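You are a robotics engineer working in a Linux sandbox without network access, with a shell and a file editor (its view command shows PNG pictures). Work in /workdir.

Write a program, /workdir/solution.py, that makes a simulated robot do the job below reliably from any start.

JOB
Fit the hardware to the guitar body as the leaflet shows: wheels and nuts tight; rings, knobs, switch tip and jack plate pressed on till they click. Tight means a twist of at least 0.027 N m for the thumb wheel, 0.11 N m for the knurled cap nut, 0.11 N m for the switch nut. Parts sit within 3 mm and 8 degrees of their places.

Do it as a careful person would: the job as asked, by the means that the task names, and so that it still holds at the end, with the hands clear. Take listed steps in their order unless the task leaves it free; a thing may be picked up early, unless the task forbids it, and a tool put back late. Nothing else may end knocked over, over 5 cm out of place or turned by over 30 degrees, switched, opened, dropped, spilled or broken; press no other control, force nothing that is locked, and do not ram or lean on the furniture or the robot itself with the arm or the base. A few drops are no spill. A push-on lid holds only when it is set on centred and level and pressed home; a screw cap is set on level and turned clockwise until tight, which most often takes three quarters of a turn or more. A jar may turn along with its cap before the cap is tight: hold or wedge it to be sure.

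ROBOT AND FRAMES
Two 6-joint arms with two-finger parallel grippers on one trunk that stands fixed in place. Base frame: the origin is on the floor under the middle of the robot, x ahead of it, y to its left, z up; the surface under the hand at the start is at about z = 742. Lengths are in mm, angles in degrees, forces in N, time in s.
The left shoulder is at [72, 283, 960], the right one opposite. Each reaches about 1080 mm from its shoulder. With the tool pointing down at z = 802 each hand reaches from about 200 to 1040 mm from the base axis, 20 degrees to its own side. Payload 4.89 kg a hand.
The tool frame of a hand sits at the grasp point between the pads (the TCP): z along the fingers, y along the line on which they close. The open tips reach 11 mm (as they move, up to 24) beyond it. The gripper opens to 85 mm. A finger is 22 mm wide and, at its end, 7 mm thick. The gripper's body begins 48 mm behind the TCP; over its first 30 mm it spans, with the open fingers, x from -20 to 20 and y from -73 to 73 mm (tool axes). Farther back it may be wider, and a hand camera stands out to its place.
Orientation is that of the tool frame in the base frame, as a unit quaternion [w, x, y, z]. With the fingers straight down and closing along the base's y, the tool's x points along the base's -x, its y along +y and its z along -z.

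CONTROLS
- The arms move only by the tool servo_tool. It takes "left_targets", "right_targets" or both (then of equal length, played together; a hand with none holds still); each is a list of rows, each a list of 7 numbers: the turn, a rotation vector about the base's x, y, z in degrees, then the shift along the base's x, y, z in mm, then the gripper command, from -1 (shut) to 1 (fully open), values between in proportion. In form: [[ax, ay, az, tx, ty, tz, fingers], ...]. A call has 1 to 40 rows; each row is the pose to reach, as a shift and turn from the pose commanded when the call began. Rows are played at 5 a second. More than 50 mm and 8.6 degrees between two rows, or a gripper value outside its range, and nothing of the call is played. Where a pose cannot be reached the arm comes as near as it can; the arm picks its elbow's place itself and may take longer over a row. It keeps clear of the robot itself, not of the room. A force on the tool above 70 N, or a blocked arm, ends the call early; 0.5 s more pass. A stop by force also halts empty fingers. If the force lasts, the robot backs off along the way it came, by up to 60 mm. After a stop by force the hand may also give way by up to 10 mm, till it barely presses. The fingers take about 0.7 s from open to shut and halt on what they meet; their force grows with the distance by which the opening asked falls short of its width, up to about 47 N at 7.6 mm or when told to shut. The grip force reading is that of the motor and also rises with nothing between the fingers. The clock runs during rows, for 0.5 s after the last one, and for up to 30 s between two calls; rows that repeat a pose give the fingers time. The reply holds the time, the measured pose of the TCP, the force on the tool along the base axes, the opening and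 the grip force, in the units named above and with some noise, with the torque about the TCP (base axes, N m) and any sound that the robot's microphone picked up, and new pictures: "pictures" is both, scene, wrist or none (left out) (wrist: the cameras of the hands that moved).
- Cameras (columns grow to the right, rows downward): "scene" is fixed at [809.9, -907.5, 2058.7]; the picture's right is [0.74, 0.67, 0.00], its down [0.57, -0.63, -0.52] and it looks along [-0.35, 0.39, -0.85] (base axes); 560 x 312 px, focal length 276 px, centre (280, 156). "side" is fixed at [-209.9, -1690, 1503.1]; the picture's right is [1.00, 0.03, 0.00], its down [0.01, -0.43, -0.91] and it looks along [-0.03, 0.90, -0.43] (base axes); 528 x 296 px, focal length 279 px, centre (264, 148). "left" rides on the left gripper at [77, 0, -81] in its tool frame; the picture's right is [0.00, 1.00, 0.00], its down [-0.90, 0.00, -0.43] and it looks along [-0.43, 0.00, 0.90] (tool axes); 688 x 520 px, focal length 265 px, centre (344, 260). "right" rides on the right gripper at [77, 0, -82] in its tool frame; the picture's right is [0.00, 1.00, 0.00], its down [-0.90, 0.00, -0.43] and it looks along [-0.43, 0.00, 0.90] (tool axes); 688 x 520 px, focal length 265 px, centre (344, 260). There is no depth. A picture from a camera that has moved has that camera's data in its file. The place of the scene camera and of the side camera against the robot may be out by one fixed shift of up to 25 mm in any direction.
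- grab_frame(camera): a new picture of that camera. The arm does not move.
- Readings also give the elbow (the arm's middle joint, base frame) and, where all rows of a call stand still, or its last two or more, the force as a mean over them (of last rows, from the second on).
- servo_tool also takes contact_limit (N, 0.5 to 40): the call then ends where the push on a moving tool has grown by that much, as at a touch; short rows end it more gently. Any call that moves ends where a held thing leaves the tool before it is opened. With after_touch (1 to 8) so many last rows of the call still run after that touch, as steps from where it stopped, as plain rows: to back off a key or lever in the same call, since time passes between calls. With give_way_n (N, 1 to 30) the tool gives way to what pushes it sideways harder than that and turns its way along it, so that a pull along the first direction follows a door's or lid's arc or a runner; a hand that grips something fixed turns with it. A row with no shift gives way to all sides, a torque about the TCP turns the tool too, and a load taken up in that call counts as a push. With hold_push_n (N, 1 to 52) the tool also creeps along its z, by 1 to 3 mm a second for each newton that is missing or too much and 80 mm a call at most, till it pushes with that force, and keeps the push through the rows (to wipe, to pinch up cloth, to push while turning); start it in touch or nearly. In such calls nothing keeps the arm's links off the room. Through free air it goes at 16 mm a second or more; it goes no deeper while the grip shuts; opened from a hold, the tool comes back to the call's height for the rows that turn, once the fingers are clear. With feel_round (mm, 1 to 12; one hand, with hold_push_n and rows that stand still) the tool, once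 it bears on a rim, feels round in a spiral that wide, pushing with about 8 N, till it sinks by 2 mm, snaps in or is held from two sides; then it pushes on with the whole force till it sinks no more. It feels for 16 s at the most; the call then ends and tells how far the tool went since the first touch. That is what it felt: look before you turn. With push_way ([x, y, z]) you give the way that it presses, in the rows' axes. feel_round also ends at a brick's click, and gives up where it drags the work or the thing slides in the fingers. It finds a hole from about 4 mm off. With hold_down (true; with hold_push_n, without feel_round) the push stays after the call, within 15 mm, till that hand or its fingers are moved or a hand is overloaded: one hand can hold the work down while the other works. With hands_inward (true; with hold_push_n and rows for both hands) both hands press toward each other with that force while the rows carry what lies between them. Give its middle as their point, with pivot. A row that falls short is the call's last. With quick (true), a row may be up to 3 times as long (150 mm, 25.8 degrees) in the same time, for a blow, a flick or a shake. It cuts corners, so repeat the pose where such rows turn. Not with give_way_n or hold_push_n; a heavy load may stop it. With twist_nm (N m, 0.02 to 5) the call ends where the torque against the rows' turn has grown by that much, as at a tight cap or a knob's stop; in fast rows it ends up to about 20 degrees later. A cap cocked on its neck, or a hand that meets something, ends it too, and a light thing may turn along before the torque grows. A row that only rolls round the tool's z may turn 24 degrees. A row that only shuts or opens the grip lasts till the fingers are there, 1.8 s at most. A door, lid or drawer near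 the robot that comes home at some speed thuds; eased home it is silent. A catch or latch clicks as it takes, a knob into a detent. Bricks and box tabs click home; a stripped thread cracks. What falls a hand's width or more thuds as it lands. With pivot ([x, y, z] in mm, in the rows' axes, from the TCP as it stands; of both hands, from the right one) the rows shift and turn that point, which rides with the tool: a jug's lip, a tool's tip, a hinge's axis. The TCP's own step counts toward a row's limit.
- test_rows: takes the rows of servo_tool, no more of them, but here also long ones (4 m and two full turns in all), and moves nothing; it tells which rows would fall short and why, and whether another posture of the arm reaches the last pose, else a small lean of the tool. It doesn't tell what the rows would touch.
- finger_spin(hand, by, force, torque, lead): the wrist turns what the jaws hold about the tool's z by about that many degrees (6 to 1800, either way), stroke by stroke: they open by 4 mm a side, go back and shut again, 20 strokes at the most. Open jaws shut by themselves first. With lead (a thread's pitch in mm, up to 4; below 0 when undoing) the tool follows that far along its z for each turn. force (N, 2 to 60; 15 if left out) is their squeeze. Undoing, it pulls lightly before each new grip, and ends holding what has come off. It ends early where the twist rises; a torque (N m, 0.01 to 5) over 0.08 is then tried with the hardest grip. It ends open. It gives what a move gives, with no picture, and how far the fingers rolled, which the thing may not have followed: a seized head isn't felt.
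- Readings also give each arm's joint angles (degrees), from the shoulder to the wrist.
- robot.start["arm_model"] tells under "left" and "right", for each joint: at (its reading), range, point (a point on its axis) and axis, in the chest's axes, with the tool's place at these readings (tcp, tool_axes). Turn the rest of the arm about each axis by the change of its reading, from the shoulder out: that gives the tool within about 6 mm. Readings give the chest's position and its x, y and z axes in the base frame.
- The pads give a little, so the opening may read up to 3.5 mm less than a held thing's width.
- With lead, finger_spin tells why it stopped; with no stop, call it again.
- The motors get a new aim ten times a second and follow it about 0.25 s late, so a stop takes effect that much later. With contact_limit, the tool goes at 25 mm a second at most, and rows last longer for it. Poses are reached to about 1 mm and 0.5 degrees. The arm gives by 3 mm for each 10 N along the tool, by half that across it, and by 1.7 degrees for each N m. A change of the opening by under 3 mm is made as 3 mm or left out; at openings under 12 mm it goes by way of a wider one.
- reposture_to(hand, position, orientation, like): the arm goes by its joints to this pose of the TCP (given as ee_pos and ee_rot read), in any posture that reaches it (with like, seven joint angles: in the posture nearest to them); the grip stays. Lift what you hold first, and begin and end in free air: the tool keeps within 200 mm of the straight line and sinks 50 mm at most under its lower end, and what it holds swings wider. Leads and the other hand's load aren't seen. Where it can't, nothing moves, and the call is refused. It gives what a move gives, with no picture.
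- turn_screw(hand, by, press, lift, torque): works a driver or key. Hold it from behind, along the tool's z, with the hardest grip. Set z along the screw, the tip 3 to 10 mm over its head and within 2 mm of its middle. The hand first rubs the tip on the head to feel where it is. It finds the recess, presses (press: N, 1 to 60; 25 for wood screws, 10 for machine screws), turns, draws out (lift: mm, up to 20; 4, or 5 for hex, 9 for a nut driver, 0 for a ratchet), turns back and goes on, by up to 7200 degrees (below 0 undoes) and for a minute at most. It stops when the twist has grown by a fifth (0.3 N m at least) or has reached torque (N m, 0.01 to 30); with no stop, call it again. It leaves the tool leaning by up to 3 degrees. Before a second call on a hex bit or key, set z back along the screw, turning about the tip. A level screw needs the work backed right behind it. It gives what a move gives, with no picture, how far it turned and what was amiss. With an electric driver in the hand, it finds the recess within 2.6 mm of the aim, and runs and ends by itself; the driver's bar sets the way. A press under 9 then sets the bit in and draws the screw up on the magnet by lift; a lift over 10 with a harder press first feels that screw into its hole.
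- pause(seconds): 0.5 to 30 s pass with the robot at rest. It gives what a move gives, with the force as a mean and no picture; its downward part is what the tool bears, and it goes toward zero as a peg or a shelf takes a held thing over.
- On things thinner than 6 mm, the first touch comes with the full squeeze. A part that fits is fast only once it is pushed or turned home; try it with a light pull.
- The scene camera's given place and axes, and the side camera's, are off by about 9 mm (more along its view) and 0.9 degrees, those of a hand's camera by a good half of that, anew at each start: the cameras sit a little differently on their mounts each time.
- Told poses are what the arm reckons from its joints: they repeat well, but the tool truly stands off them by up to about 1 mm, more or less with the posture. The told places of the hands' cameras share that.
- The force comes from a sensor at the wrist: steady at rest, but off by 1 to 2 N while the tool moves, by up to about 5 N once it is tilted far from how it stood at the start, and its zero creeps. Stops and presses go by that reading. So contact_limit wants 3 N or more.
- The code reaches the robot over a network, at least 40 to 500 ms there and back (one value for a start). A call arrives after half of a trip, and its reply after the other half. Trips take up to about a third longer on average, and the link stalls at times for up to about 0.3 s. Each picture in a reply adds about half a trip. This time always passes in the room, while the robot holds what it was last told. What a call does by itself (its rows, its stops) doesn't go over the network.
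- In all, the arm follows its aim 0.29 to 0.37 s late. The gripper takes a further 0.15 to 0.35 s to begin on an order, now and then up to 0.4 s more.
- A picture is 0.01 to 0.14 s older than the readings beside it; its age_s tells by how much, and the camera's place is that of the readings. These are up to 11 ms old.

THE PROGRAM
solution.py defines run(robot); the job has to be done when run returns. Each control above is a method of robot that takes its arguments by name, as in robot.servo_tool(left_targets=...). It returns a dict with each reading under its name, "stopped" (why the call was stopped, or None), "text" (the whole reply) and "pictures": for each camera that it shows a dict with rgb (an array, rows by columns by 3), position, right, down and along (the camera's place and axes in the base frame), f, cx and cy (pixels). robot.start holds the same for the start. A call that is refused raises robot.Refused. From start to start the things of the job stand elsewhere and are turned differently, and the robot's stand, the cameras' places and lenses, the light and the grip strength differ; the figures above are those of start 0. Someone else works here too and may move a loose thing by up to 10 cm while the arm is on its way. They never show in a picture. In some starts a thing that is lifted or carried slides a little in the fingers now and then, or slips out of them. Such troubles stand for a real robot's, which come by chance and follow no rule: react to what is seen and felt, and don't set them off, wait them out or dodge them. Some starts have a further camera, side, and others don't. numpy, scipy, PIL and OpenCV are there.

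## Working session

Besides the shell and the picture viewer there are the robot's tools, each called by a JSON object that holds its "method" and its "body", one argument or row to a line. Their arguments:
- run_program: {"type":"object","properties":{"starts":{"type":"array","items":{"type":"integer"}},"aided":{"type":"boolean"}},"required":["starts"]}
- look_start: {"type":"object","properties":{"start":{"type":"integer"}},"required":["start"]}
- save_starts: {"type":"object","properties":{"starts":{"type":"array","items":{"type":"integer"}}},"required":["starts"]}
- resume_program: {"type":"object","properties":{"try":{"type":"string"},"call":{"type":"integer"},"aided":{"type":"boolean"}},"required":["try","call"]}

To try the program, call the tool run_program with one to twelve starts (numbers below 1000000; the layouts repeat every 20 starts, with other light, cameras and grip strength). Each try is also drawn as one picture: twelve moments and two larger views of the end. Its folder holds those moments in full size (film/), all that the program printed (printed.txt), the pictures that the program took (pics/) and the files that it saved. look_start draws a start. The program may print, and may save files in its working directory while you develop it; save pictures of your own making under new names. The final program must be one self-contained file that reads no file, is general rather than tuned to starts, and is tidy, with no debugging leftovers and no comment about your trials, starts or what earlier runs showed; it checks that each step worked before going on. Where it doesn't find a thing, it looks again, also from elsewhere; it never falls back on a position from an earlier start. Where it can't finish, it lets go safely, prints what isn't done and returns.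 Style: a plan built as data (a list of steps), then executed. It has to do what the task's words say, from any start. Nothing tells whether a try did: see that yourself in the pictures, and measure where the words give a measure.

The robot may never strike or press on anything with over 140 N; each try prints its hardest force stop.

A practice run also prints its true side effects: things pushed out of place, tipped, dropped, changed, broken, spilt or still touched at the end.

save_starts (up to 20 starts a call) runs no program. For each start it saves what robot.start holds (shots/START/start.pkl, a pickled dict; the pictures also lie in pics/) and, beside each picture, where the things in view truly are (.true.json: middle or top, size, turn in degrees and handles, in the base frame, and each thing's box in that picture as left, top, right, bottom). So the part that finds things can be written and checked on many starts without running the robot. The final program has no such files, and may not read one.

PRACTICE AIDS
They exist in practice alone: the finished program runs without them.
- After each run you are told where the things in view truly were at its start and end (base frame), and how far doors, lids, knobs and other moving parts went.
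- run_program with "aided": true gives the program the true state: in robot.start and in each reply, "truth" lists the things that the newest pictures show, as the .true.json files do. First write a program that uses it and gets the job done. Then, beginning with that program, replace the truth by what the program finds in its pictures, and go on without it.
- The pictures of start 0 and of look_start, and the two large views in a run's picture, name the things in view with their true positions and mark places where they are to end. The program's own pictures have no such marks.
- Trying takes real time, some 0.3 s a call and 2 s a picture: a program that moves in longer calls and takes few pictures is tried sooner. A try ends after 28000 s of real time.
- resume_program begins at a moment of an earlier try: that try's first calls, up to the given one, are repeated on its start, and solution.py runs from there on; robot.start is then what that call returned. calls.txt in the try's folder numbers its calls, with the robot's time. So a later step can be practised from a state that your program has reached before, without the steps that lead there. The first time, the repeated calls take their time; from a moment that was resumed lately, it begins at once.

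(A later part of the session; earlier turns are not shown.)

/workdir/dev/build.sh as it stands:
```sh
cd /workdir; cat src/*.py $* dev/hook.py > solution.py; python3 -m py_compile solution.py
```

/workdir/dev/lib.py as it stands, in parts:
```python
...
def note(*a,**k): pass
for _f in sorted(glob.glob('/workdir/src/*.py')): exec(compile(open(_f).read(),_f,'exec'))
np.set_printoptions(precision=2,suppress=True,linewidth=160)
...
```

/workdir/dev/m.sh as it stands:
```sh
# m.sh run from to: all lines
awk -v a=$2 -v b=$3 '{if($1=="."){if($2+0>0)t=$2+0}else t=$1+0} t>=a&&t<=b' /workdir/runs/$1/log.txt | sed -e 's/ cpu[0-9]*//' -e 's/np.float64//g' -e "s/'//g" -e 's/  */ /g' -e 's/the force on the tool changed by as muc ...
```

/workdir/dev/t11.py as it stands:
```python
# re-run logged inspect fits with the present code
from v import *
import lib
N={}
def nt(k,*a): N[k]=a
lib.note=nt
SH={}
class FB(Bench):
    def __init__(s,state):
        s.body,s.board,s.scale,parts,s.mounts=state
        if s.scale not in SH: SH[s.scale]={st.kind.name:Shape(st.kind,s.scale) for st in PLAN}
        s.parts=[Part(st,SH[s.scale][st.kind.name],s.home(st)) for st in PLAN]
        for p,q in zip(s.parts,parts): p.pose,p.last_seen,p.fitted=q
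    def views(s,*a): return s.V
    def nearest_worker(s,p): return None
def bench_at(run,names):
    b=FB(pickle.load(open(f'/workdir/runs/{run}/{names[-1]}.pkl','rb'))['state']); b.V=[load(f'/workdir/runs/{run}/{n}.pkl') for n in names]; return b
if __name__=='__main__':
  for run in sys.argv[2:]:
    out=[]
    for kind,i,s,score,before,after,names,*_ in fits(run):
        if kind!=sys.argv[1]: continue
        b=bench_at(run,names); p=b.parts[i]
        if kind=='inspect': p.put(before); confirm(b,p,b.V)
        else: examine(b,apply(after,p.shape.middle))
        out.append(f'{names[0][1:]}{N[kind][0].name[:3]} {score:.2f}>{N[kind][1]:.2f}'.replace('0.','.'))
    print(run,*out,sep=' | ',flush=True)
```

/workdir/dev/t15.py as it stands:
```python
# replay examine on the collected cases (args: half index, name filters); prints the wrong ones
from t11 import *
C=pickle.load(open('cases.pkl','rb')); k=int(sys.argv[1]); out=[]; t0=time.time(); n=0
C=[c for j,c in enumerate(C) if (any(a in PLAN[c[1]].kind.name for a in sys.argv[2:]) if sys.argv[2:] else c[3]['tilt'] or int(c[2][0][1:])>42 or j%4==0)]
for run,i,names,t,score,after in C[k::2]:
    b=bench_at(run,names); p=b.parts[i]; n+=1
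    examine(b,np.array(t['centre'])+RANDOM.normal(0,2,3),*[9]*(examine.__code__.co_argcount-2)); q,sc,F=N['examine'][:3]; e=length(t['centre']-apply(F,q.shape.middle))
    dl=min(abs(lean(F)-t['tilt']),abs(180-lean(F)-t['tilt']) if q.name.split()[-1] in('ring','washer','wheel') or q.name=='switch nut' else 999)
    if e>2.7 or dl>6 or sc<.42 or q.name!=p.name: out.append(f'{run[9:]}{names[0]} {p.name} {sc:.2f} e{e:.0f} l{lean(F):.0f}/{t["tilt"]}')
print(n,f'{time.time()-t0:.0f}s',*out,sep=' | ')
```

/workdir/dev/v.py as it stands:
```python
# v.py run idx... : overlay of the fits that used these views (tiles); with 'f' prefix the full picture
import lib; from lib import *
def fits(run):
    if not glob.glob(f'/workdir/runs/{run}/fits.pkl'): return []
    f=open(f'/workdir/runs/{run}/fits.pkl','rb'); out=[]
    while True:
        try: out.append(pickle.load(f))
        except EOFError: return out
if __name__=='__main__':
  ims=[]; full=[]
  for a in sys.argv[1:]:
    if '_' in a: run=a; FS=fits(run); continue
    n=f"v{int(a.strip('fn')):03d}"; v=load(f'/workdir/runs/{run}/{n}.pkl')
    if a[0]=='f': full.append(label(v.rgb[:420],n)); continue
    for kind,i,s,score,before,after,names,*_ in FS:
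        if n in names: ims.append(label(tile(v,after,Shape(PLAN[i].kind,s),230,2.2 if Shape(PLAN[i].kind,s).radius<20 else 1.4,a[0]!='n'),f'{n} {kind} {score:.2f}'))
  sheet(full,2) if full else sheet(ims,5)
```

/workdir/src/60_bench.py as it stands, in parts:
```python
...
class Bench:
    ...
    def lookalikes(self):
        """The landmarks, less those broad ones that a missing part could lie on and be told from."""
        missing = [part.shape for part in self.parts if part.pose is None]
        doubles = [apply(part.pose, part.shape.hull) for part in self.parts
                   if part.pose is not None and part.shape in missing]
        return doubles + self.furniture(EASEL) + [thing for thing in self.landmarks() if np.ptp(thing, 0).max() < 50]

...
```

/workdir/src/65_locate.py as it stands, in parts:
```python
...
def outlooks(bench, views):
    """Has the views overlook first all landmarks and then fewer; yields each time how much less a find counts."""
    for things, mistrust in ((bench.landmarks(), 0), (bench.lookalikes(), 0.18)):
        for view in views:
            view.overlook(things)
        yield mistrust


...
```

```bash
cd /workdir/dev; sed -i "s#glob.glob('/workdir/src/\*.py')#glob.glob(__import__('os').environ.get('SRC','/workdir/src')+'/*.py')#" lib.py; export SRC=/tmp/src_022; (python3 t15.py 0 > /tmp/o1.txt 2>&1 &  python3 t15.py 1 > /tmp/o2.txt 2>&1; wait); cat /tmp/o1.txt /tmp/o2.txt; cat drops.py; cat final.sh; df -h /workdir | tail -1; free -g | head -2
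```

```text
99 | 110s | 300v110 white pickup 0.39 e0 l0/0 | 301v160 cap nut 0.40 e1 l0/0 | 304v046 tailpiece 0.57 e3 l0/24 | 313v476 narrow ring 0.01 e26 l14/0 | 315v056 thumb wheel 0.58 e1 l21/0
99 | 119s | 301v193 silver pickup 0.37 e2 l90/82 | 304v054 tailpiece 0.55 e2 l0/24 | 307v138 switch nut 0.58 e1 l0/7 | 309v183 cap nut 0.39 e1 l0/90 | 310v061 bridge 0.59 e2 l90/0 | 314v083 bridge 0.47 e4 l90/90 | 314v246 switch washer -0.00 e1 l0/0


# practice only: no screwing, and parts are let fall on the way to test the recovery
for _i, _s in enumerate(PLAN):
    if _s.finish == 'screw': PLAN[_i] = _s._replace(seat=_s.rests - .5)
    if _s.kind is BRIDGE: PLAN[_i] = _s._replace(rests=9.6, seat=9.6)
FINISHES['screw'] = lay
ATTEMPTS = 9
_R = np.random.default_rng(); _travel = Bench.travel; _fit = fit
def _travel2(s, arm, goal, margin=20):
    p = arm.part
    if p and not hasattr(p, 'dice') and length((goal - s.place(p.step, 0))[:2, 3]) < 35:
        p.dice = _R.random()
        if p.dice < {'cream knob': .35, 'black knob': .35}.get(p.name, .55):
            path = s.route(arm, goal, margin); path = path[:1 + int(len(path) * _R.random())]
            arm.follow(path, 20, rest=1); arm.part = None; arm.set_fingers(arm.width + 12); arm.part = p
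            note('DROP', p.name, apply(inverse(s.board), (arm.tool @ arm.hold)[:3, 3]).round())
            arm.set_fingers(SHUT)
    _travel(s, arm, goal, margin)
Bench.travel = _travel2
def fit(bench, part):
    try:
        if _S['t'] > 4200: raise KeyError
        t = part.__dict__.setdefault('t0', _S['t'])
        if _S['t'] - t > 700: raise Trouble('too long')
        _fit(bench, part)
    except (Trouble, KeyError) as e:
        note('GAVEUP', part.name, e); print('gave up', part.name); part.fitted = True; part.step = part.step._replace(finish='screw'); PLAN.append(part.step)
cd /workdir; cat src/*.py | grep -v '# dev$' > solution.py; python3 -m py_compile solution.py
grep -n 'note(' solution.py; awk 'length>120 {print FNR": "length}' solution.py
python3 - <<'PY'
import ast,re,collections
s=open('/workdir/solution.py').read(); t=ast.parse(s)
print('lines',s.count('\n'),'triple blank',[s[:m.start()].count('\n') for m in re.finditer(r'\n{4,}',s)])
words=collections.Counter(re.findall(r'[A-Za-z_]\w*',s))
for n in ast.walk(t):
    if isinstance(n,(ast.FunctionDef,ast.ClassDef)) and words[n.name]<2: print('unused',n.name)
    if isinstance(n,ast.Attribute) and isinstance(n.ctx,ast.Store) and not any(isinstance(m,ast.Attribute) and m.attr==n.attr and isinstance(m.ctx,ast.Load) for m in ast.walk(t)): print('unused attr',n.attr)
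    if isinstance(n,(ast.FunctionDef,ast.Module)):
        st={m.id for m in ast.walk(n) if isinstance(m,ast.Name) and isinstance(m.ctx,ast.Store)}|({a.arg for a in n.args.args} if isinstance(n,ast.FunctionDef) else set())
        ld={m.id for m in ast.walk(n) if isinstance(m,ast.Name) and isinstance(m.ctx,ast.Load)}
        if st-ld-{'_','self'}: print('unused in',getattr(n,'name','module'),st-ld-{'_','self'})
PY
/dev/vda        252G   17G   65G  21% /
               total        used        free      shared  buff/cache   available
Mem:               3           0           3           0           0           3
```

```bash
cd /workdir
sh dev/final.sh; sh dev/build.sh
```

```text
lines 1828 triple blank []
unused in module {'WRIST_JOINTS'}
unused in lay {'part', 'arm', 'bench'}
```

{"method": "run_program", "body": {
  "starts": [900,901,903,905,906,907,909,910,911,913,914,917]
}}

```text
start 900: the program ran to its end; ended at 2116 s after 613 calls; force stops 0; side effects: none; picture: runs/023_start900/film.png
truly, at the start (base frame, mm): white pickup middle [871.0, 343.0, 755.0], turned 14.0 degrees; black pickup middle [569.0, 362.0, 769.0], turned -46.0 degrees; wide silver pickup middle [482.0, 201.0, 762.0], turned -6.0 degrees; guitar bridge middle [602.0, 256.0, 768.0], turned 4.0 degrees; tailpiece middle [552.0, 253.0, 769.0], turned 4.0 degrees; switch washer middle [587.0, -412.0, 763.0], turned -86.0 degrees; narrow pickup ring middle [792.0, 328.0, 765.0], turned 4.0 degrees; narrow pickup ring middle [734.0, 325.0, 765.0], turned 4.0 degrees; wide pickup ring middle [668.0, 321.0, 765.0], turned 4.0 degrees; thumb wheel middle [579.0, -287.0, 765.0], turned -86.0 degrees; knurled cap nut middle [641.0, -283.0, 770.0], turned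 -86.0 degrees; thumb wheel middle [583.0, -350.0, 765.0], turned -86.0 degrees; knurled cap nut middle [645.0, -346.0, 770.0], turned -86.0 degrees; black knob middle [704.0, -279.0, 770.0], turned -86.0 degrees; black knob middle [708.0, -342.0, 770.0], turned -86.0 degrees; cream knob middle [767.0, -275.0, 770.0], turned -86.0 degrees
truly, at the end (base frame, mm): white pickup middle [688.0, -107.0, 794.0], turned 93.0 degrees; black pickup middle [685.0, -55.0, 794.0], turned -86.0 degrees; wide silver pickup middle [681.0, 3.0, 794.0], turned 94.0 degrees; guitar bridge middle [679.0, 49.0, 809.0], turned 94.0 degrees; tailpiece middle [676.0, 90.0, 806.0], turned 94.0 degrees; switch washer middle [613.0, -123.0, 797.0], turned -60.0 degrees; narrow pickup ring middle [688.0, -106.0, 799.0], turned 94.0 degrees; narrow pickup ring middle [685.0, -54.0, 799.0], turned 94.0 degrees; wide pickup ring middle [682.0, 4.0, 799.0], turned 93.0 degrees; thumb wheel middle [714.0, 51.0, 801.0], turned 152.0 degrees; knurled cap nut middle [716.0, 92.0, 814.0], turned 19.0 degrees; thumb wheel middle [643.0, 47.0, 801.0], turned -180.0 degrees; knurled cap nut middle [637.0, 87.0, 814.0], turned 40.0 degrees; black knob middle [594.0, 46.0, 808.0], turned -86.0 degrees; black knob middle [597.0, 0.0, 808.0], turned -56.0 degrees; cream knob middle [560.0, 67.0, 808.0], turned -56.0 degrees
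0 troubles; All parts are fitted.

start 901: the program ran to its end; ended at 1923 s after 603 calls; force stops 0; side effects: none; picture: runs/023_start901/film.png
truly, at the start (base frame, mm): white pickup middle [858.0, 256.0, 757.0], turned -94.0 degrees; black pickup middle [857.0, 175.0, 749.0], turned 7.0 degrees; wide silver pickup middle [547.0, 279.0, 763.0], turned 167.0 degrees; guitar bridge middle [593.0, 186.0, 762.0], turned -6.0 degrees; tailpiece middle [542.0, 191.0, 762.0], turned -6.0 degrees; switch washer middle [466.0, -486.0, 757.0], turned -96.0 degrees; narrow pickup ring middle [797.0, 228.0, 759.0], turned -6.0 degrees; narrow pickup ring middle [738.0, 234.0, 759.0], turned -6.0 degrees; wide pickup ring middle [671.0, 241.0, 759.0], turned -6.0 degrees; thumb wheel middle [479.0, -358.0, 759.0], turned -96.0 degrees; knurled cap nut middle [543.0, -365.0, 763.0], turned -96.0 degrees; thumb wheel middle [473.0, -422.0, 759.0], turned -96.0 degrees; knurled cap nut middle [537.0, -428.0, 763.0], turned -96.0 degrees; black knob middle [607.0, -371.0, 764.0], turned -96.0 degrees; black knob middle [601.0, -435.0, 764.0], turned -96.0 degrees; cream knob middle [671.0, -378.0, 764.0], turned -96.0 degrees
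truly, at the end (base frame, mm): white pickup middle [621.0, -195.0, 788.0], turned -96.0 degrees; black pickup middle [625.0, -141.0, 788.0], turned 85.0 degrees; wide silver pickup middle [631.0, -83.0, 788.0], turned 85.0 degrees; guitar bridge middle [636.0, -36.0, 804.0], turned 84.0 degrees; tailpiece middle [639.0, 5.0, 801.0], turned 84.0 degrees; switch washer middle [542.0, -199.0, 791.0], turned -79.0 degrees; narrow pickup ring middle [620.0, -194.0, 793.0], turned -96.0 degrees; narrow pickup ring middle [625.0, -141.0, 793.0], turned -95.0 degrees; wide pickup ring middle [631.0, -82.0, 793.0], turned -95.0 degrees; thumb wheel middle [672.0, -40.0, 796.0], turned -156.0 degrees; knurled cap nut middle [680.0, 1.0, 809.0], turned -32.0 degrees; thumb wheel middle [599.0, -33.0, 796.0], turned -156.0 degrees; black knob middle [549.0, -25.0, 803.0], turned -66.0 degrees; black knob middle [545.0, -72.0, 803.0], turned -64.0 degrees; cream knob middle [518.0, 2.0, 803.0], turned -55.0 degrees; cream knob middle [512.0, -45.0, 803.0], turned -34.0 degrees
0 troubles; All parts are fitted.

start 903: the program ran to its end; ended at 2202 s after 655 calls; force stops 0; side effects: none; picture: runs/023_start903/film.png
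truly, at the start (base frame, mm): white pickup middle [992.0, 244.0, 748.0], turned -90.0 degrees; black pickup middle [583.0, 227.0, 744.0], turned -134.0 degrees; wide silver pickup middle [824.0, 217.0, 761.0], turned -151.0 degrees; guitar bridge middle [712.0, 266.0, 760.0], turned 4.0 degrees; tailpiece middle [664.0, 263.0, 761.0], turned 4.0 degrees; switch washer middle [700.0, -375.0, 756.0], turned -86.0 degrees; narrow pickup ring middle [894.0, 337.0, 757.0], turned 4.0 degrees; narrow pickup ring middle [838.0, 333.0, 757.0], turned 4.0 degrees; wide pickup ring middle [775.0, 329.0, 757.0], turned 4.0 degrees; thumb wheel middle [692.0, -255.0, 757.0], turned -86.0 degrees; knurled cap nut middle [752.0, -251.0, 762.0], turned -86.0 degrees; thumb wheel middle [696.0, -315.0, 757.0], turned -86.0 degrees; knurled cap nut middle [756.0, -311.0, 762.0], turned -86.0 degrees; black knob middle [812.0, -247.0, 762.0], turned -86.0 degrees; black knob middle [816.0, -307.0, 762.0], turned -86.0 degrees; cream knob middle [872.0, -243.0, 762.0], turned -86.0 degrees
truly, at the end (base frame, mm): white pickup middle [793.0, -82.0, 785.0], turned 94.0 degrees; black pickup middle [790.0, -32.0, 785.0], turned -87.0 degrees; wide silver pickup middle [786.0, 24.0, 785.0], turned -87.0 degrees; guitar bridge middle [784.0, 68.0, 800.0], turned 93.0 degrees; tailpiece middle [781.0, 107.0, 797.0], turned 93.0 degrees; switch washer middle [721.0, -97.0, 788.0], turned -68.0 degrees; narrow pickup ring middle [793.0, -81.0, 790.0], turned 93.0 degrees; narrow pickup ring middle [790.0, -31.0, 790.0], turned 93.0 degrees; wide pickup ring middle [786.0, 24.0, 790.0], turned 93.0 degrees; thumb wheel middle [818.0, 70.0, 792.0], turned 124.0 degrees; knurled cap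 nut middle [819.0, 109.0, 804.0], turned 151.0 degrees; thumb wheel middle [749.0, 65.0, 792.0], turned 157.0 degrees; black knob middle [702.0, 65.0, 798.0], turned -86.0 degrees; black knob middle [705.0, 21.0, 798.0], turned -86.0 degrees; cream knob middle [669.0, 86.0, 798.0], turned -56.0 degrees; cream knob middle [670.0, 41.0, 798.0], turned -56.0 degrees
0 troubles; All parts are fitted.

start 905: the program ran to its end; ended at 2254 s after 642 calls; force stops 0; side effects: none; picture: runs/023_start905/film.png
truly, at the start (base frame, mm): white pickup middle [771.0, -426.0, 762.0], turned -156.0 degrees; black pickup middle [654.0, -345.0, 767.0], turned 102.0 degrees; wide silver pickup middle [543.0, -138.0, 760.0], turned -30.0 degrees; guitar bridge middle [608.0, -246.0, 766.0], turned -38.0 degrees; tailpiece middle [570.0, -216.0, 767.0], turned -38.0 degrees; switch washer middle [167.0, -720.0, 762.0], turned -128.0 degrees; narrow pickup ring middle [793.0, -315.0, 763.0], turned -38.0 degrees; narrow pickup ring middle [748.0, -281.0, 763.0], turned -38.0 degrees; wide pickup ring middle [698.0, -241.0, 763.0], turned -38.0 degrees; thumb wheel middle [242.0, -624.0, 763.0], turned -128.0 degrees; knurled cap nut middle [290.0, -662.0, 768.0], turned -128.0 degrees; thumb wheel middle [204.0, -672.0, 763.0], turned -128.0 degrees; knurled cap nut middle [252.0, -709.0, 768.0], turned -128.0 degrees; black knob middle [338.0, -699.0, 768.0], turned -128.0 degrees; black knob middle [300.0, -747.0, 768.0], turned -128.0 degrees; cream knob middle [385.0, -736.0, 768.0], turned -128.0 degrees
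truly, at the end (base frame, mm): white pickup middle [435.0, -562.0, 791.0], turned -128.0 degrees; black pickup middle [466.0, -523.0, 791.0], turned 53.0 degrees; wide silver pickup middle [500.0, -477.0, 791.0], turned -128.0 degrees; guitar bridge middle [528.0, -443.0, 806.0], turned -128.0 degrees; tailpiece middle [551.0, -412.0, 803.0], turned -128.0 degrees; switch washer middle [370.0, -526.0, 794.0], turned -87.0 degrees; narrow pickup ring middle [435.0, -562.0, 796.0], turned -128.0 degrees; narrow pickup ring middle [466.0, -523.0, 796.0], turned -128.0 degrees; wide pickup ring middle [500.0, -478.0, 796.0], turned -128.0 degrees; thumb wheel middle [555.0, -464.0, 799.0], turned -22.0 degrees; knurled cap nut middle [582.0, -436.0, 811.0], turned 154.0 degrees; thumb wheel middle [500.0, -422.0, 799.0], turned 9.0 degrees; knurled cap nut middle [521.0, -389.0, 811.0], turned 111.0 degrees; black knob middle [464.0, -391.0, 805.0], turned -100.0 degrees; black knob middle [436.0, -426.0, 805.0], turned -68.0 degrees; cream knob middle [452.0, -354.0, 805.0], turned -69.0 degrees
4 troubles; All parts are fitted.

start 906: the program ran to its end; ended at 2448 s after 640 calls; force stops 0; side effects: none; picture: runs/023_start906/film.png
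truly, at the start (base frame, mm): white pickup middle [731.0, 379.0, 762.0], turned -139.0 degrees; black pickup middle [517.0, 165.0, 758.0], turned -12.0 degrees; wide silver pickup middle [590.0, 310.0, 776.0], turned -59.0 degrees; guitar bridge middle [645.0, 227.0, 775.0], turned 6.0 degrees; tailpiece middle [595.0, 222.0, 775.0], turned 6.0 degrees; switch washer middle [655.0, -437.0, 770.0], turned -84.0 degrees; narrow pickup ring middle [830.0, 306.0, 772.0], turned 6.0 degrees; narrow pickup ring middle [773.0, 300.0, 772.0], turned 6.0 degrees; wide pickup ring middle [707.0, 294.0, 772.0], turned 6.0 degrees; thumb wheel middle [642.0, -313.0, 772.0], turned -84.0 degrees; knurled cap nut middle [704.0, -306.0, 776.0], turned -84.0 degrees; thumb wheel middle [648.0, -375.0, 772.0], turned -84.0 degrees; knurled cap nut middle [710.0, -368.0, 776.0], turned -84.0 degrees; black knob middle [766.0, -300.0, 777.0], turned -84.0 degrees; cream knob middle [828.0, -294.0, 777.0], turned -84.0 degrees; cream knob middle [834.0, -356.0, 777.0], turned -84.0 degrees
truly, at the end (base frame, mm): white pickup middle [743.0, -128.0, 801.0], turned -85.0 degrees; black pickup middle [739.0, -77.0, 801.0], turned 95.0 degrees; wide silver pickup middle [734.0, -20.0, 801.0], turned -85.0 degrees; guitar bridge middle [730.0, 26.0, 816.0], turned 95.0 degrees; tailpiece middle [726.0, 66.0, 813.0], turned 95.0 degrees; switch washer middle [670.0, -147.0, 803.0], turned -60.0 degrees; narrow pickup ring middle [744.0, -128.0, 805.0], turned 97.0 degrees; narrow pickup ring middle [739.0, -77.0, 805.0], turned 95.0 degrees; wide pickup ring middle [734.0, -20.0, 805.0], turned 95.0 degrees; thumb wheel middle [765.0, 28.0, 808.0], turned -20.0 degrees; thumb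 wheel middle [695.0, 22.0, 808.0], turned 37.0 degrees; black knob middle [650.0, -25.0, 814.0], turned -50.0 degrees; switch nut middle [669.0, -147.0, 807.0], turned 153.0 degrees; switch tip middle [669.0, -147.0, 825.0], turned -55.0 degrees; jack plate middle [642.0, 77.0, 798.0], turned 5.0 degrees; folded red t-shirt middle [444.0, 542.0, 778.0], turned -83.0 degrees
2 troubles; All parts are fitted.

start 907: the program ran to its end; ended at 12511 s after 4759 calls; force stops 0; side effects: none; picture: runs/023_start907/film.png
truly, at the start (base frame, mm): white pickup middle [856.0, -361.0, 766.0], turned -158.0 degrees; black pickup middle [674.0, -55.0, 771.0], turned 39.0 degrees; wide silver pickup middle [773.0, -300.0, 771.0], turned -46.0 degrees; guitar bridge middle [691.0, -166.0, 770.0], turned -39.0 degrees; tailpiece middle [650.0, -134.0, 771.0], turned -39.0 degrees; switch washer middle [218.0, -665.0, 765.0], turned -129.0 degrees; narrow pickup ring middle [886.0, -241.0, 767.0], turned -39.0 degrees; narrow pickup ring middle [839.0, -204.0, 767.0], turned -39.0 degrees; wide pickup ring middle [785.0, -161.0, 767.0], turned -39.0 degrees; thumb wheel middle [299.0, -564.0, 767.0], turned -129.0 degrees; knurled cap nut middle [349.0, -605.0, 772.0], turned -129.0 degrees; thumb wheel middle [258.0, -615.0, 767.0], turned -129.0 degrees; knurled cap nut middle [309.0, -655.0, 772.0], turned -129.0 degrees; black knob middle [400.0, -645.0, 772.0], turned -129.0 degrees; black knob middle [359.0, -695.0, 772.0], turned -129.0 degrees; cream knob middle [410.0, -735.0, 772.0], turned -129.0 degrees
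truly, at the end (base frame, mm): white pickup middle [677.0, -313.0, 766.0], turned -32.0 degrees; black pickup middle [505.0, -482.0, 797.0], turned 52.0 degrees; wide silver pickup middle [541.0, -435.0, 797.0], turned -128.0 degrees; guitar bridge middle [571.0, -398.0, 813.0], turned -128.0 degrees; tailpiece middle [595.0, -365.0, 809.0], turned -128.0 degrees; narrow pickup ring middle [886.0, -241.0, 767.0], turned -39.0 degrees; narrow pickup ring middle [839.0, -204.0, 767.0], turned -39.0 degrees; wide pickup ring middle [785.0, -162.0, 767.0], turned -39.0 degrees; thumb wheel middle [599.0, -420.0, 804.0], turned -127.0 degrees; thumb wheel middle [541.0, -375.0, 804.0], turned -153.0 degrees; knurled cap nut middle [564.0, -340.0, 817.0], turned -39.0 degrees; black knob middle [400.0, -645.0, 772.0], turned -129.0 degrees; black knob middle [359.0, -695.0, 772.0], turned -129.0 degrees; cream knob middle [449.0, -686.0, 772.0], turned -137.0 degrees; cream knob middle [410.0, -735.0, 772.0], turned -129.0 degrees; switch nut middle [269.0, -705.0, 767.0], turned -129.0 degrees
14 troubles; Stopped: the white pickup could not be fitted. Not fitted: white pickup, wide ring, narrow ring, narrow ring, jack plate, switch washer,

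start 909: the program ran to its end; ended at 2018 s after 579 calls; force stops 0; side effects: none; picture: runs/023_start909/film.png
truly, at the start (base frame, mm): white pickup middle [815.0, 259.0, 765.0], turned 5.0 degrees; black pickup middle [888.0, 337.0, 752.0], turned -55.0 degrees; wide silver pickup middle [717.0, 233.0, 765.0], turned -51.0 degrees; guitar bridge middle [622.0, 288.0, 764.0], turned 5.0 degrees; tailpiece middle [573.0, 284.0, 765.0], turned 5.0 degrees; switch washer middle [623.0, -367.0, 759.0], turned -85.0 degrees; narrow pickup ring middle [806.0, 364.0, 761.0], turned 5.0 degrees; narrow pickup ring middle [750.0, 359.0, 761.0], turned 5.0 degrees; wide pickup ring middle [685.0, 353.0, 761.0], turned 5.0 degrees; thumb wheel middle [612.0, -244.0, 761.0], turned -85.0 degrees; knurled cap nut middle [674.0, -239.0, 766.0], turned -85.0 degrees; thumb wheel middle [618.0, -305.0, 761.0], turned -85.0 degrees; knurled cap nut middle [679.0, -300.0, 766.0], turned -85.0 degrees; black knob middle [735.0, -234.0, 766.0], turned -85.0 degrees; black knob middle [740.0, -295.0, 766.0], turned -85.0 degrees; cream knob middle [796.0, -228.0, 766.0], turned -85.0 degrees
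truly, at the end (base frame, mm): white pickup middle [714.0, -64.0, 790.0], turned 95.0 degrees; black pickup middle [710.0, -13.0, 790.0], turned -85.0 degrees; wide silver pickup middle [705.0, 43.0, 790.0], turned -85.0 degrees; guitar bridge middle [701.0, 88.0, 805.0], turned 95.0 degrees; tailpiece middle [698.0, 128.0, 802.0], turned 95.0 degrees; switch washer middle [641.0, -82.0, 792.0], turned -61.0 degrees; narrow pickup ring middle [714.0, -64.0, 794.0], turned -85.0 degrees; narrow pickup ring middle [710.0, -13.0, 794.0], turned -85.0 degrees; wide pickup ring middle [705.0, 43.0, 794.0], turned -85.0 degrees; thumb wheel middle [736.0, 91.0, 797.0], turned 160.0 degrees; knurled cap nut middle [736.0, 130.0, 809.0], turned -133.0 degrees; thumb wheel middle [666.0, 85.0, 797.0], turned -140.0 degrees; knurled cap nut middle [659.0, 124.0, 809.0], turned -94.0 degrees; black knob middle [618.0, 83.0, 803.0], turned -85.0 degrees; black knob middle [622.0, 38.0, 803.0], turned -85.0 degrees; cream knob middle [584.0, 103.0, 803.0], turned -54.0 degrees
0 troubles; All parts are fitted.

start 910: the program ran to its end; ended at 2231 s after 688 calls; force stops 1, the hardest at 70 N; side effects: none; picture: runs/023_start910/film.png
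truly, at the start (base frame, mm): white pickup middle [858.0, 247.0, 750.0], turned -3.0 degrees; black pickup middle [881.0, 301.0, 754.0], turned -65.0 degrees; wide silver pickup middle [544.0, 371.0, 768.0], turned -16.0 degrees; guitar bridge middle [602.0, 269.0, 767.0], turned 0.0 degrees; tailpiece middle [553.0, 269.0, 767.0], turned 0.0 degrees; switch washer middle [550.0, -383.0, 762.0], turned -90.0 degrees; narrow pickup ring middle [792.0, 330.0, 764.0], turned 0.0 degrees; narrow pickup ring middle [735.0, 330.0, 764.0], turned 0.0 degrees; wide pickup ring middle [670.0, 329.0, 764.0], turned 0.0 degrees; thumb wheel middle [550.0, -260.0, 764.0], turned -90.0 degrees; knurled cap nut middle [611.0, -260.0, 768.0], turned -90.0 degrees; thumb wheel middle [550.0, -322.0, 764.0], turned -90.0 degrees; knurled cap nut middle [611.0, -321.0, 768.0], turned -90.0 degrees; black knob middle [672.0, -260.0, 769.0], turned -90.0 degrees; black knob middle [673.0, -321.0, 769.0], turned -90.0 degrees; cream knob middle [734.0, -259.0, 769.0], turned -90.0 degrees
truly, at the end (base frame, mm): white pickup middle [667.0, -88.0, 792.0], turned 91.0 degrees; black pickup middle [666.0, -37.0, 792.0], turned -89.0 degrees; wide silver pickup middle [666.0, 19.0, 792.0], turned -89.0 degrees; guitar bridge middle [665.0, 65.0, 807.0], turned 91.0 degrees; tailpiece middle [665.0, 104.0, 804.0], turned 91.0 degrees; switch washer middle [592.0, -100.0, 795.0], turned -62.0 degrees; narrow pickup ring middle [667.0, -88.0, 797.0], turned -89.0 degrees; narrow pickup ring middle [666.0, -37.0, 797.0], turned -89.0 degrees; wide pickup ring middle [666.0, 20.0, 797.0], turned -89.0 degrees; thumb wheel middle [700.0, 65.0, 800.0], turned 93.0 degrees; knurled cap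 nut middle [703.0, 104.0, 812.0], turned 3.0 degrees; thumb wheel middle [630.0, 64.0, 800.0], turned 127.0 degrees; black knob middle [582.0, 66.0, 806.0], turned -88.0 degrees; black knob middle [582.0, 21.0, 806.0], turned -59.0 degrees; cream knob middle [549.0, 88.0, 806.0], turned -40.0 degrees; cream knob middle [548.0, 43.0, 806.0], turned -60.0 degrees
2 troubles; All parts are fitted.

start 911: the program ran to its end; ended at 2024 s after 617 calls; force stops 0; side effects: none; picture: runs/023_start911/film.png
truly, at the start (base frame, mm): white pickup middle [799.0, 316.0, 752.0], turned -51.0 degrees; black pickup middle [632.0, 113.0, 766.0], turned 73.0 degrees; wide silver pickup middle [840.0, 192.0, 752.0], turned -163.0 degrees; guitar bridge middle [579.0, 179.0, 765.0], turned -2.0 degrees; tailpiece middle [529.0, 181.0, 765.0], turned -2.0 degrees; switch washer middle [494.0, -475.0, 760.0], turned -92.0 degrees; narrow pickup ring middle [772.0, 230.0, 762.0], turned -2.0 degrees; narrow pickup ring middle [715.0, 233.0, 762.0], turned -2.0 degrees; wide pickup ring middle [650.0, 236.0, 762.0], turned -2.0 degrees; thumb wheel middle [499.0, -351.0, 762.0], turned -92.0 degrees; knurled cap nut middle [561.0, -354.0, 766.0], turned -92.0 degrees; thumb wheel middle [497.0, -413.0, 762.0], turned -92.0 degrees; knurled cap nut middle [558.0, -415.0, 766.0], turned -92.0 degrees; black knob middle [623.0, -356.0, 767.0], turned -92.0 degrees; black knob middle [620.0, -418.0, 767.0], turned -92.0 degrees; cream knob middle [685.0, -359.0, 767.0], turned -92.0 degrees
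truly, at the end (base frame, mm): white pickup middle [625.0, -185.0, 790.0], turned -93.0 degrees; black pickup middle [627.0, -134.0, 790.0], turned 88.0 degrees; wide silver pickup middle [629.0, -77.0, 790.0], turned -92.0 degrees; guitar bridge middle [631.0, -31.0, 806.0], turned 88.0 degrees; tailpiece middle [633.0, 9.0, 803.0], turned 88.0 degrees; switch washer middle [550.0, -193.0, 793.0], turned -63.0 degrees; narrow pickup ring middle [625.0, -185.0, 795.0], turned 88.0 degrees; narrow pickup ring middle [627.0, -133.0, 795.0], turned 87.0 degrees; wide pickup ring middle [629.0, -76.0, 795.0], turned 88.0 degrees; thumb wheel middle [666.0, -33.0, 798.0], turned -93.0 degrees; knurled cap nut middle [672.0, 7.0, 810.0], turned 31.0 degrees; thumb wheel middle [596.0, -30.0, 798.0], turned -66.0 degrees; black knob middle [548.0, -25.0, 804.0], turned -61.0 degrees; black knob middle [546.0, -71.0, 804.0], turned -62.0 degrees; cream knob middle [516.0, -1.0, 804.0], turned -61.0 degrees; cream knob middle [513.0, -47.0, 804.0], turned -60.0 degrees
1 troubles; All parts are fitted.

start 913: the program ran to its end; ended at 2492 s after 757 calls; force stops 0; side effects: none; picture: runs/023_start913/film.png
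truly, at the start (base frame, mm): white pickup middle [878.0, 385.0, 752.0], turned -97.0 degrees; black pickup middle [909.0, 380.0, 756.0], turned -5.0 degrees; wide silver pickup middle [690.0, 362.0, 770.0], turned 2.0 degrees; guitar bridge middle [616.0, 408.0, 769.0], turned 2.0 degrees; tailpiece middle [565.0, 406.0, 770.0], turned 2.0 degrees; switch washer middle [582.0, -281.0, 765.0], turned -88.0 degrees; narrow pickup ring middle [814.0, 477.0, 766.0], turned 2.0 degrees; narrow pickup ring middle [754.0, 475.0, 766.0], turned 2.0 degrees; wide pickup ring middle [686.0, 473.0, 766.0], turned 2.0 degrees; thumb wheel middle [577.0, -152.0, 766.0], turned -88.0 degrees; knurled cap nut middle [642.0, -149.0, 771.0], turned -88.0 degrees; thumb wheel middle [579.0, -216.0, 766.0], turned -88.0 degrees; knurled cap nut middle [644.0, -214.0, 771.0], turned -88.0 degrees; black knob middle [706.0, -147.0, 772.0], turned -88.0 degrees; black knob middle [709.0, -212.0, 772.0], turned -88.0 degrees; cream knob middle [771.0, -145.0, 772.0], turned -88.0 degrees
truly, at the end (base frame, mm): white pickup middle [695.0, 34.0, 796.0], turned 92.0 degrees; black pickup middle [692.0, 88.0, 796.0], turned 92.0 degrees; wide silver pickup middle [690.0, 147.0, 796.0], turned -88.0 degrees; guitar bridge middle [688.0, 194.0, 812.0], turned -88.0 degrees; tailpiece middle [686.0, 236.0, 809.0], turned -88.0 degrees; narrow pickup ring middle [694.0, 34.0, 801.0], turned -88.0 degrees; narrow pickup ring middle [692.0, 88.0, 801.0], turned -88.0 degrees; wide pickup ring middle [690.0, 147.0, 801.0], turned -88.0 degrees; thumb wheel middle [725.0, 195.0, 804.0], turned 79.0 degrees; knurled cap nut middle [727.0, 237.0, 817.0], turned 173.0 degrees; thumb wheel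 middle [651.0, 193.0, 804.0], turned 107.0 degrees; black knob middle [601.0, 194.0, 811.0], turned -89.0 degrees; black knob middle [602.0, 146.0, 811.0], turned -58.0 degrees; cream knob middle [566.0, 216.0, 811.0], turned -59.0 degrees; cream knob middle [566.0, 168.0, 811.0], turned -58.0 degrees; jack plate middle [600.0, 252.0, 794.0], turned 92.0 degrees
4 troubles; All parts are fitted.

start 914: the program ran to its end; ended at 2149 s after 656 calls; force stops 0; side effects: none; picture: runs/023_start914/film.png
truly, at the start (base frame, mm): white pickup middle [603.0, 268.0, 767.0], turned 23.0 degrees; black pickup middle [970.0, 213.0, 749.0], turned -55.0 degrees; wide silver pickup middle [757.0, 198.0, 767.0], turned -87.0 degrees; guitar bridge middle [699.0, 279.0, 766.0], turned -4.0 degrees; tailpiece middle [647.0, 282.0, 767.0], turned -4.0 degrees; switch washer middle [590.0, -399.0, 761.0], turned -94.0 degrees; narrow pickup ring middle [902.0, 326.0, 763.0], turned -4.0 degrees; narrow pickup ring middle [843.0, 331.0, 763.0], turned -4.0 degrees; wide pickup ring middle [775.0, 336.0, 763.0], turned -4.0 degrees; thumb wheel middle [600.0, -271.0, 763.0], turned -94.0 degrees; knurled cap nut middle [664.0, -275.0, 768.0], turned -94.0 degrees; thumb wheel middle [595.0, -335.0, 763.0], turned -94.0 degrees; knurled cap nut middle [659.0, -340.0, 768.0], turned -94.0 degrees; black knob middle [728.0, -280.0, 768.0], turned -94.0 degrees; black knob middle [723.0, -344.0, 768.0], turned -94.0 degrees; cream knob middle [792.0, -285.0, 768.0], turned -94.0 degrees
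truly, at the end (base frame, mm): white pickup middle [733.0, -107.0, 793.0], turned 85.0 degrees; black pickup middle [738.0, -53.0, 793.0], turned -95.0 degrees; wide silver pickup middle [743.0, 6.0, 793.0], turned -95.0 degrees; guitar bridge middle [747.0, 53.0, 809.0], turned -95.0 degrees; tailpiece middle [750.0, 94.0, 805.0], turned -95.0 degrees; switch washer middle [654.0, -112.0, 796.0], turned -65.0 degrees; narrow pickup ring middle [733.0, -107.0, 798.0], turned -95.0 degrees; narrow pickup ring middle [738.0, -54.0, 798.0], turned -95.0 degrees; wide pickup ring middle [743.0, 6.0, 798.0], turned -95.0 degrees; thumb wheel middle [783.0, 49.0, 801.0], turned 61.0 degrees; knurled cap nut middle [791.0, 90.0, 813.0], turned -145.0 degrees; thumb wheel middle [710.0, 55.0, 801.0], turned 123.0 degrees; black knob middle [660.0, 63.0, 807.0], turned -95.0 degrees; black knob middle [656.0, 15.0, 807.0], turned -64.0 degrees; cream knob middle [629.0, 89.0, 807.0], turned -65.0 degrees; cream knob middle [622.0, 42.0, 807.0], turned -65.0 degrees
0 troubles; All parts are fitted.

start 917: the program ran to its end; ended at 2537 s after 788 calls; force stops 0; side effects: none; picture: runs/023_start917/film.png
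truly, at the start (base frame, mm): white pickup middle [732.0, 234.0, 768.0], turned -116.0 degrees; black pickup middle [947.0, 266.0, 755.0], turned -116.0 degrees; wide silver pickup middle [808.0, 412.0, 755.0], turned 108.0 degrees; guitar bridge middle [675.0, 279.0, 767.0], turned -6.0 degrees; tailpiece middle [626.0, 284.0, 768.0], turned -6.0 degrees; switch washer middle [555.0, -372.0, 763.0], turned -96.0 degrees; narrow pickup ring middle [872.0, 320.0, 764.0], turned -6.0 degrees; narrow pickup ring middle [815.0, 325.0, 764.0], turned -6.0 degrees; wide pickup ring middle [750.0, 332.0, 764.0], turned -6.0 degrees; thumb wheel middle [567.0, -248.0, 764.0], turned -96.0 degrees; knurled cap nut middle [629.0, -254.0, 769.0], turned -96.0 degrees; thumb wheel middle [561.0, -310.0, 764.0], turned -96.0 degrees; knurled cap nut middle [622.0, -316.0, 769.0], turned -96.0 degrees; black knob middle [690.0, -260.0, 769.0], turned -96.0 degrees; black knob middle [684.0, -322.0, 769.0], turned -96.0 degrees; cream knob middle [752.0, -266.0, 769.0], turned -96.0 degrees
truly, at the end (base frame, mm): white pickup middle [676.0, -129.0, 793.0], turned -92.0 degrees; black pickup middle [677.0, -77.0, 793.0], turned -91.0 degrees; wide silver pickup middle [678.0, -21.0, 793.0], turned 88.0 degrees; guitar bridge middle [680.0, 25.0, 808.0], turned -91.0 degrees; tailpiece middle [681.0, 65.0, 805.0], turned -91.0 degrees; switch washer middle [600.0, -138.0, 796.0], turned -78.0 degrees; narrow pickup ring middle [676.0, -129.0, 798.0], turned -92.0 degrees; narrow pickup ring middle [677.0, -78.0, 798.0], turned -91.0 degrees; wide pickup ring middle [678.0, -20.0, 798.0], turned -92.0 degrees; thumb wheel middle [715.0, 24.0, 800.0], turned -113.0 degrees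; knurled cap nut middle [720.0, 64.0, 813.0], turned 117.0 degrees; thumb wheel middle [644.0, 25.0, 800.0], turned 151.0 degrees; black knob middle [596.0, 30.0, 807.0], turned -91.0 degrees; black knob middle [594.0, -16.0, 807.0], turned -92.0 degrees; cream knob middle [564.0, 53.0, 807.0], turned -164.0 degrees; cream knob middle [561.0, 8.0, 807.0], turned -92.0 degrees
8 troubles; All parts are fitted.
```

```bash
cd /workdir; grep -v '^  \.' runs/023_start907/log.txt | grep -n 'white' | cut -c1-210 | head -24; grep TROUBLE runs/023_start907/log.txt | cut -c1-90 | awk '{$1="";$2="";print}' | uniq -c; for r in 905 906 910 911 913 917; do echo $r; grep TROUBLE runs/023_start$r/log.txt | cut -c1-100; done
```

```text
3:51s cpu19 leads [(np.float64(0.59), 'silver pickup', array([ 83., 254.,  14.])), (np.float64(0.47), 'silver pickup', array([ 83., 254.,  14.])), (np.float64(0.34), 'silver pickup', array([-144.,  396.,   13.]
4:78s cpu25 examine white pickup ['v015', 'v016', 'v017'] 0.86 d [0. 0. 0.] lean 18.4
5:78s cpu25   others [(np.float64(0.29), 'silver pickup', 84), (np.float64(0.14), 'silver pickup', 167), (np.float64(0.2), 'silver pickup', 90), (np.float64(0.2), 'silver pickup', 79), (np.float64(0.19), 'silve
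119:1050s cpu49 STEP white pickup
120:1061s cpu51 inspect white pickup ['v078', 'v079'] 0.91 d [ 2.09 -1.45 -0.85] lean 16.8
121:1071s cpu53 took white pickup 17.9 17.861 54.236 False [-0.04  0.15 -0.22] bite 10.916 lean 31 off 0
122:1089s cpu53 STEP white pickup
123:1098s cpu54 inspect white pickup ['v080', 'v081'] 0.76 d [-0.61  0.32 -1.11] lean 0.0
124:1105s cpu54 took white pickup 17.9 17.861 0.676 True [ 0.48 -0.38 -0.2 ] bite 7.442 lean 0 off 0
125:1112s cpu54 TROUBLE the white pickup slipped out of the hand
126:1112s cpu54 STEP white pickup
127:1125s cpu59 leads [(np.float64(0.35), 'white pickup', array([-22., 111.,  59.])), (np.float64(0.34), 'white pickup', array([-15., -54.,  55.])), (np.float64(0.32), 'white pickup', array([-19., 106.,  51.]))
128:1146s cpu62 examine white pickup ['v085', 'v086', 'v087'] 0.22 d [0. 0. 0.] lean 167.1
129:1146s cpu62   others [(np.float64(-0.14), 'white pickup', 166), (np.float64(0.22), 'white pickup', 167), (np.float64(-0.25), 'white pickup', 168), (np.float64(-0.16), 'white pickup', 164), (np.float64(-0.45
130:1165s cpu64 examine white pickup ['v088', 'v089', 'v090'] 0.06 d [0. 0. 0.] lean 169.9
131:1165s cpu64   others [(np.float64(-0.19), 'white pickup', 180), (np.float64(-0.22), 'white pickup', 174), (np.float64(-0.31), 'white pickup', 149), (np.float64(-0.29), 'white pickup', 169), (np.float64(-0.5
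132:1183s cpu70 leads [(np.float64(0.51), 'white pickup', array([-216., -130.,    2.])), (np.float64(0.45), 'white pickup', array([110., -33.,  45.])), (np.float64(0.45), 'white pickup', array([-199., -126.,   
133:1201s cpu73 examine white pickup ['v096', 'v097', 'v098'] -0.31 d [0. 0. 0.] lean 180.0
134:1201s cpu73   others [(np.float64(-0.31), 'white pickup', 180), (np.float64(-0.34), 'white pickup', 180), (np.float64(-0.35), 'white pickup', 180), (np.float64(-0.32), 'white pickup', 180), (np.float64(-0.5
135:1220s cpu75 examine white pickup ['v099', 'v100', 'v101'] 0.03 d [0. 0. 0.] lean 180.0
136:1220s cpu75   others [(np.float64(-0.33), 'white pickup', 174), (np.float64(-0.36), 'white pickup', 175), (np.float64(-0.33), 'white pickup', 180), (np.float64(-0.35), 'white pickup', 154), (np.float64(-0.6
137:1239s cpu78 examine white pickup ['v102', 'v103', 'v104'] -0.25 d [0. 0. 0.] lean 172.5
138:1239s cpu78   others [(np.float64(-0.34), 'white pickup', 175), (np.float64(-0.37), 'white pickup', 169), (np.float64(-0.25), 'white pickup', 173), (np.float64(-0.32), 'white pickup', 150), (np.float64(-0.8
139:1258s cpu80 examine white pickup ['v105', 'v106', 'v107'] 0.26 d [0. 0. 0.] lean 161.1
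      1   TROUBLE the white pickup slipped out of the hand
      1   TROUBLE the white pickup is not where it was
      1   TROUBLE the white pickup was not found
      1   TROUBLE the white pickup is not where it was
      7   TROUBLE the white pickup was not found
      1   TROUBLE the white pickup is not where it was
      1   TROUBLE the white pickup was not found
905
886s cpu45 TROUBLE the cap nut slipped out of the hand
1262s cpu55 TROUBLE the black pickup slipped out of the hand
1426s cpu74 TROUBLE the wide ring slipped out of the hand
1614s cpu83 TROUBLE the narrow ring slipped out of the hand
906
1249s cpu48 TROUBLE the silver pickup slipped out of the hand
1724s cpu76 TROUBLE the narrow ring slipped out of the hand
910
1193s cpu50 TROUBLE the black pickup slipped out of the hand
1283s cpu62 TROUBLE the hand met something on its way down to the white pickup
911
1084s cpu49 TROUBLE the black pickup is not where it was
913
569s cpu46 TROUBLE the bridge slipped out of the hand
1585s cpu96 TROUBLE the narrow ring slipped out of the hand
1782s cpu119 TROUBLE the narrow ring did not click
1809s cpu119 TROUBLE the narrow ring did not click
917
274s cpu42 TROUBLE the thumb wheel slipped out of the hand
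393s cpu79 TROUBLE no hand can get at the thumb wheel
481s cpu112 TROUBLE no hand can get at the thumb wheel
586s cpu147 TROUBLE no hand can get at the thumb wheel
697s cpu155 TROUBLE the thumb wheel did not come up by itself
1526s cpu163 TROUBLE the black pickup is not where it was
1676s cpu172 TROUBLE the white pickup did not go onto its place
2329s cpu183 TROUBLE the cream knob is not where it was
```

```bash
cd /workdir; cat dev/l.sh; cat dev/v.py | tail -25; sh dev/l.sh 023_start907 1100 13000 130 | grep -v others | grep -E 'examine.* 0\.[3-9]|inspect|TROUB' | head -24; sh dev/m.sh 023_start907 1104 1113 200; ls runs/023_start907/film
```

```text
# l.sh run [from] [to]: notes only
grep -v '^  \. ' /workdir/runs/$1/log.txt | awk -v a=${2:-0} -v b=${3:-99999} '{t=$1+0} t>=a&&t<=b' | sed -e 's/ cpu[0-9]*//' -e 's/np.float64//g' -e 's/array//g' -e "s/'//g" -e 's/  */ /g' -e 's/the twist at the wrist rose to the torque asked for/TW/' | cut -c1-${4:-170}
# v.py run idx... : overlay of the fits that used these views (tiles); with 'f' prefix the full picture
import lib; from lib import *
def fits(run):
    if not glob.glob(f'/workdir/runs/{run}/fits.pkl'): return []
    f=open(f'/workdir/runs/{run}/fits.pkl','rb'); out=[]
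    while True:
        try: out.append(pickle.load(f))
        except EOFError: return out
if __name__=='__main__':
  ims=[]; full=[]
  for a in sys.argv[1:]:
    if '_' in a: run=a; FS=fits(run); continue
    n=f"v{int(a.strip('fn')):03d}"; v=load(f'/workdir/runs/{run}/{n}.pkl')
    if a[0]=='f': full.append(label(v.rgb[:420],n)); continue
    for kind,i,s,score,before,after,names,*_ in FS:
        if n in names: ims.append(label(tile(v,after,Shape(PLAN[i].kind,s),230,2.2 if Shape(PLAN[i].kind,s).radius<20 else 1.4,a[0]!='n'),f'{n} {kind} {score:.2f}'))
  sheet(full,2) if full else sheet(ims,5)
1112s TROUBLE the white pickup slipped out of the hand
1680s examine white pickup [v177, v178, v179] 0.36 d [0. 0. 0.] lean 180.0
1714s inspect white pickup [v183, v184] -0.08 d [ 0.18 -0.15 0.36] lean 180.0
1714s TROUBLE the white pickup is not where it was
2845s examine white pickup [v378, v379, v380] 0.34 d [0. 0. 0.] lean 90.0
2884s TROUBLE the white pickup was not found
3776s examine white pickup [v536, v537, v538] 0.34 d [0. 0. 0.] lean 169.9
3807s inspect white pickup [v542, v543] 0.07 d [-0.7 0.26 -0.27] lean 167.1
3807s TROUBLE the white pickup is not where it was
4217s examine white pickup [v615, v616, v617] 0.32 d [0. 0. 0.] lean 90.0
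4812s TROUBLE the white pickup was not found
5219s examine white pickup [v793, v794, v795] 0.33 d [0. 0. 0.] lean 90.0
5814s TROUBLE the white pickup was not found
6761s TROUBLE the white pickup was not found
7763s TROUBLE the white pickup was not found
8543s examine white pickup [v1382, v1383, v1384] 0.31 d [0. 0. 0.] lean 180.0
8726s TROUBLE the white pickup was not found
9186s examine white pickup [v1499, v1500, v1501] 0.34 d [0. 0. 0.] lean 90.0
9724s TROUBLE the white pickup was not found
10749s TROUBLE the white pickup was not found
11396s examine white pickup [v1885, v1886, v1887] 0.32 d [0. 0. 0.] lean 170.4
11445s inspect white pickup [v1894, v1895] -0.35 d [-1.4 0.39 0.6 ] lean 168.8
11445s TROUBLE the white pickup is not where it was
12506s examine white pickup [v2080, v2081, v2082] 0.32 d [0. 0. 0.] lean 90.0
 . 1105.1 r [770.1 -264.3 800.7] [0.1 0.1 -38.6] F [0.1 -0.6 0.8] M [0.06 0.02 0.02] w 17.9 44.7 
1105s took white pickup 17.9 17.861 0.676 True [0.48 -0.38 -0.2 ] bite 7.442 lean 0 off 0
 . 1107.5 r [769.9 -264.2 815.5] [0.1 0.1 -38.6] F [-0.4 -1.1 -0.6] M [0.15 -0.03 0.01] w 17.9 44.8 
 . 1111.5 r [596.6 -418.1 866. ] [0.1 0. -37.1] F [0.2 -0.6 0.7] M [0.06 0.06 0. ] w 0.0 35.5 stopped in row 17 (right hand): the held thing left the tool; the commanded pose is now the measured one
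1112s TROUBLE the white pickup slipped out of the hand
1112s STEP white pickup
00_0s.png
01_142s.png
02_498s.png
03_1292s.png
04_1990s.png
05_3028s.png
06_4582s.png
07_5637s.png
08_6933s.png
09_8516s.png
10_10472s.png
11_12511s.png
```

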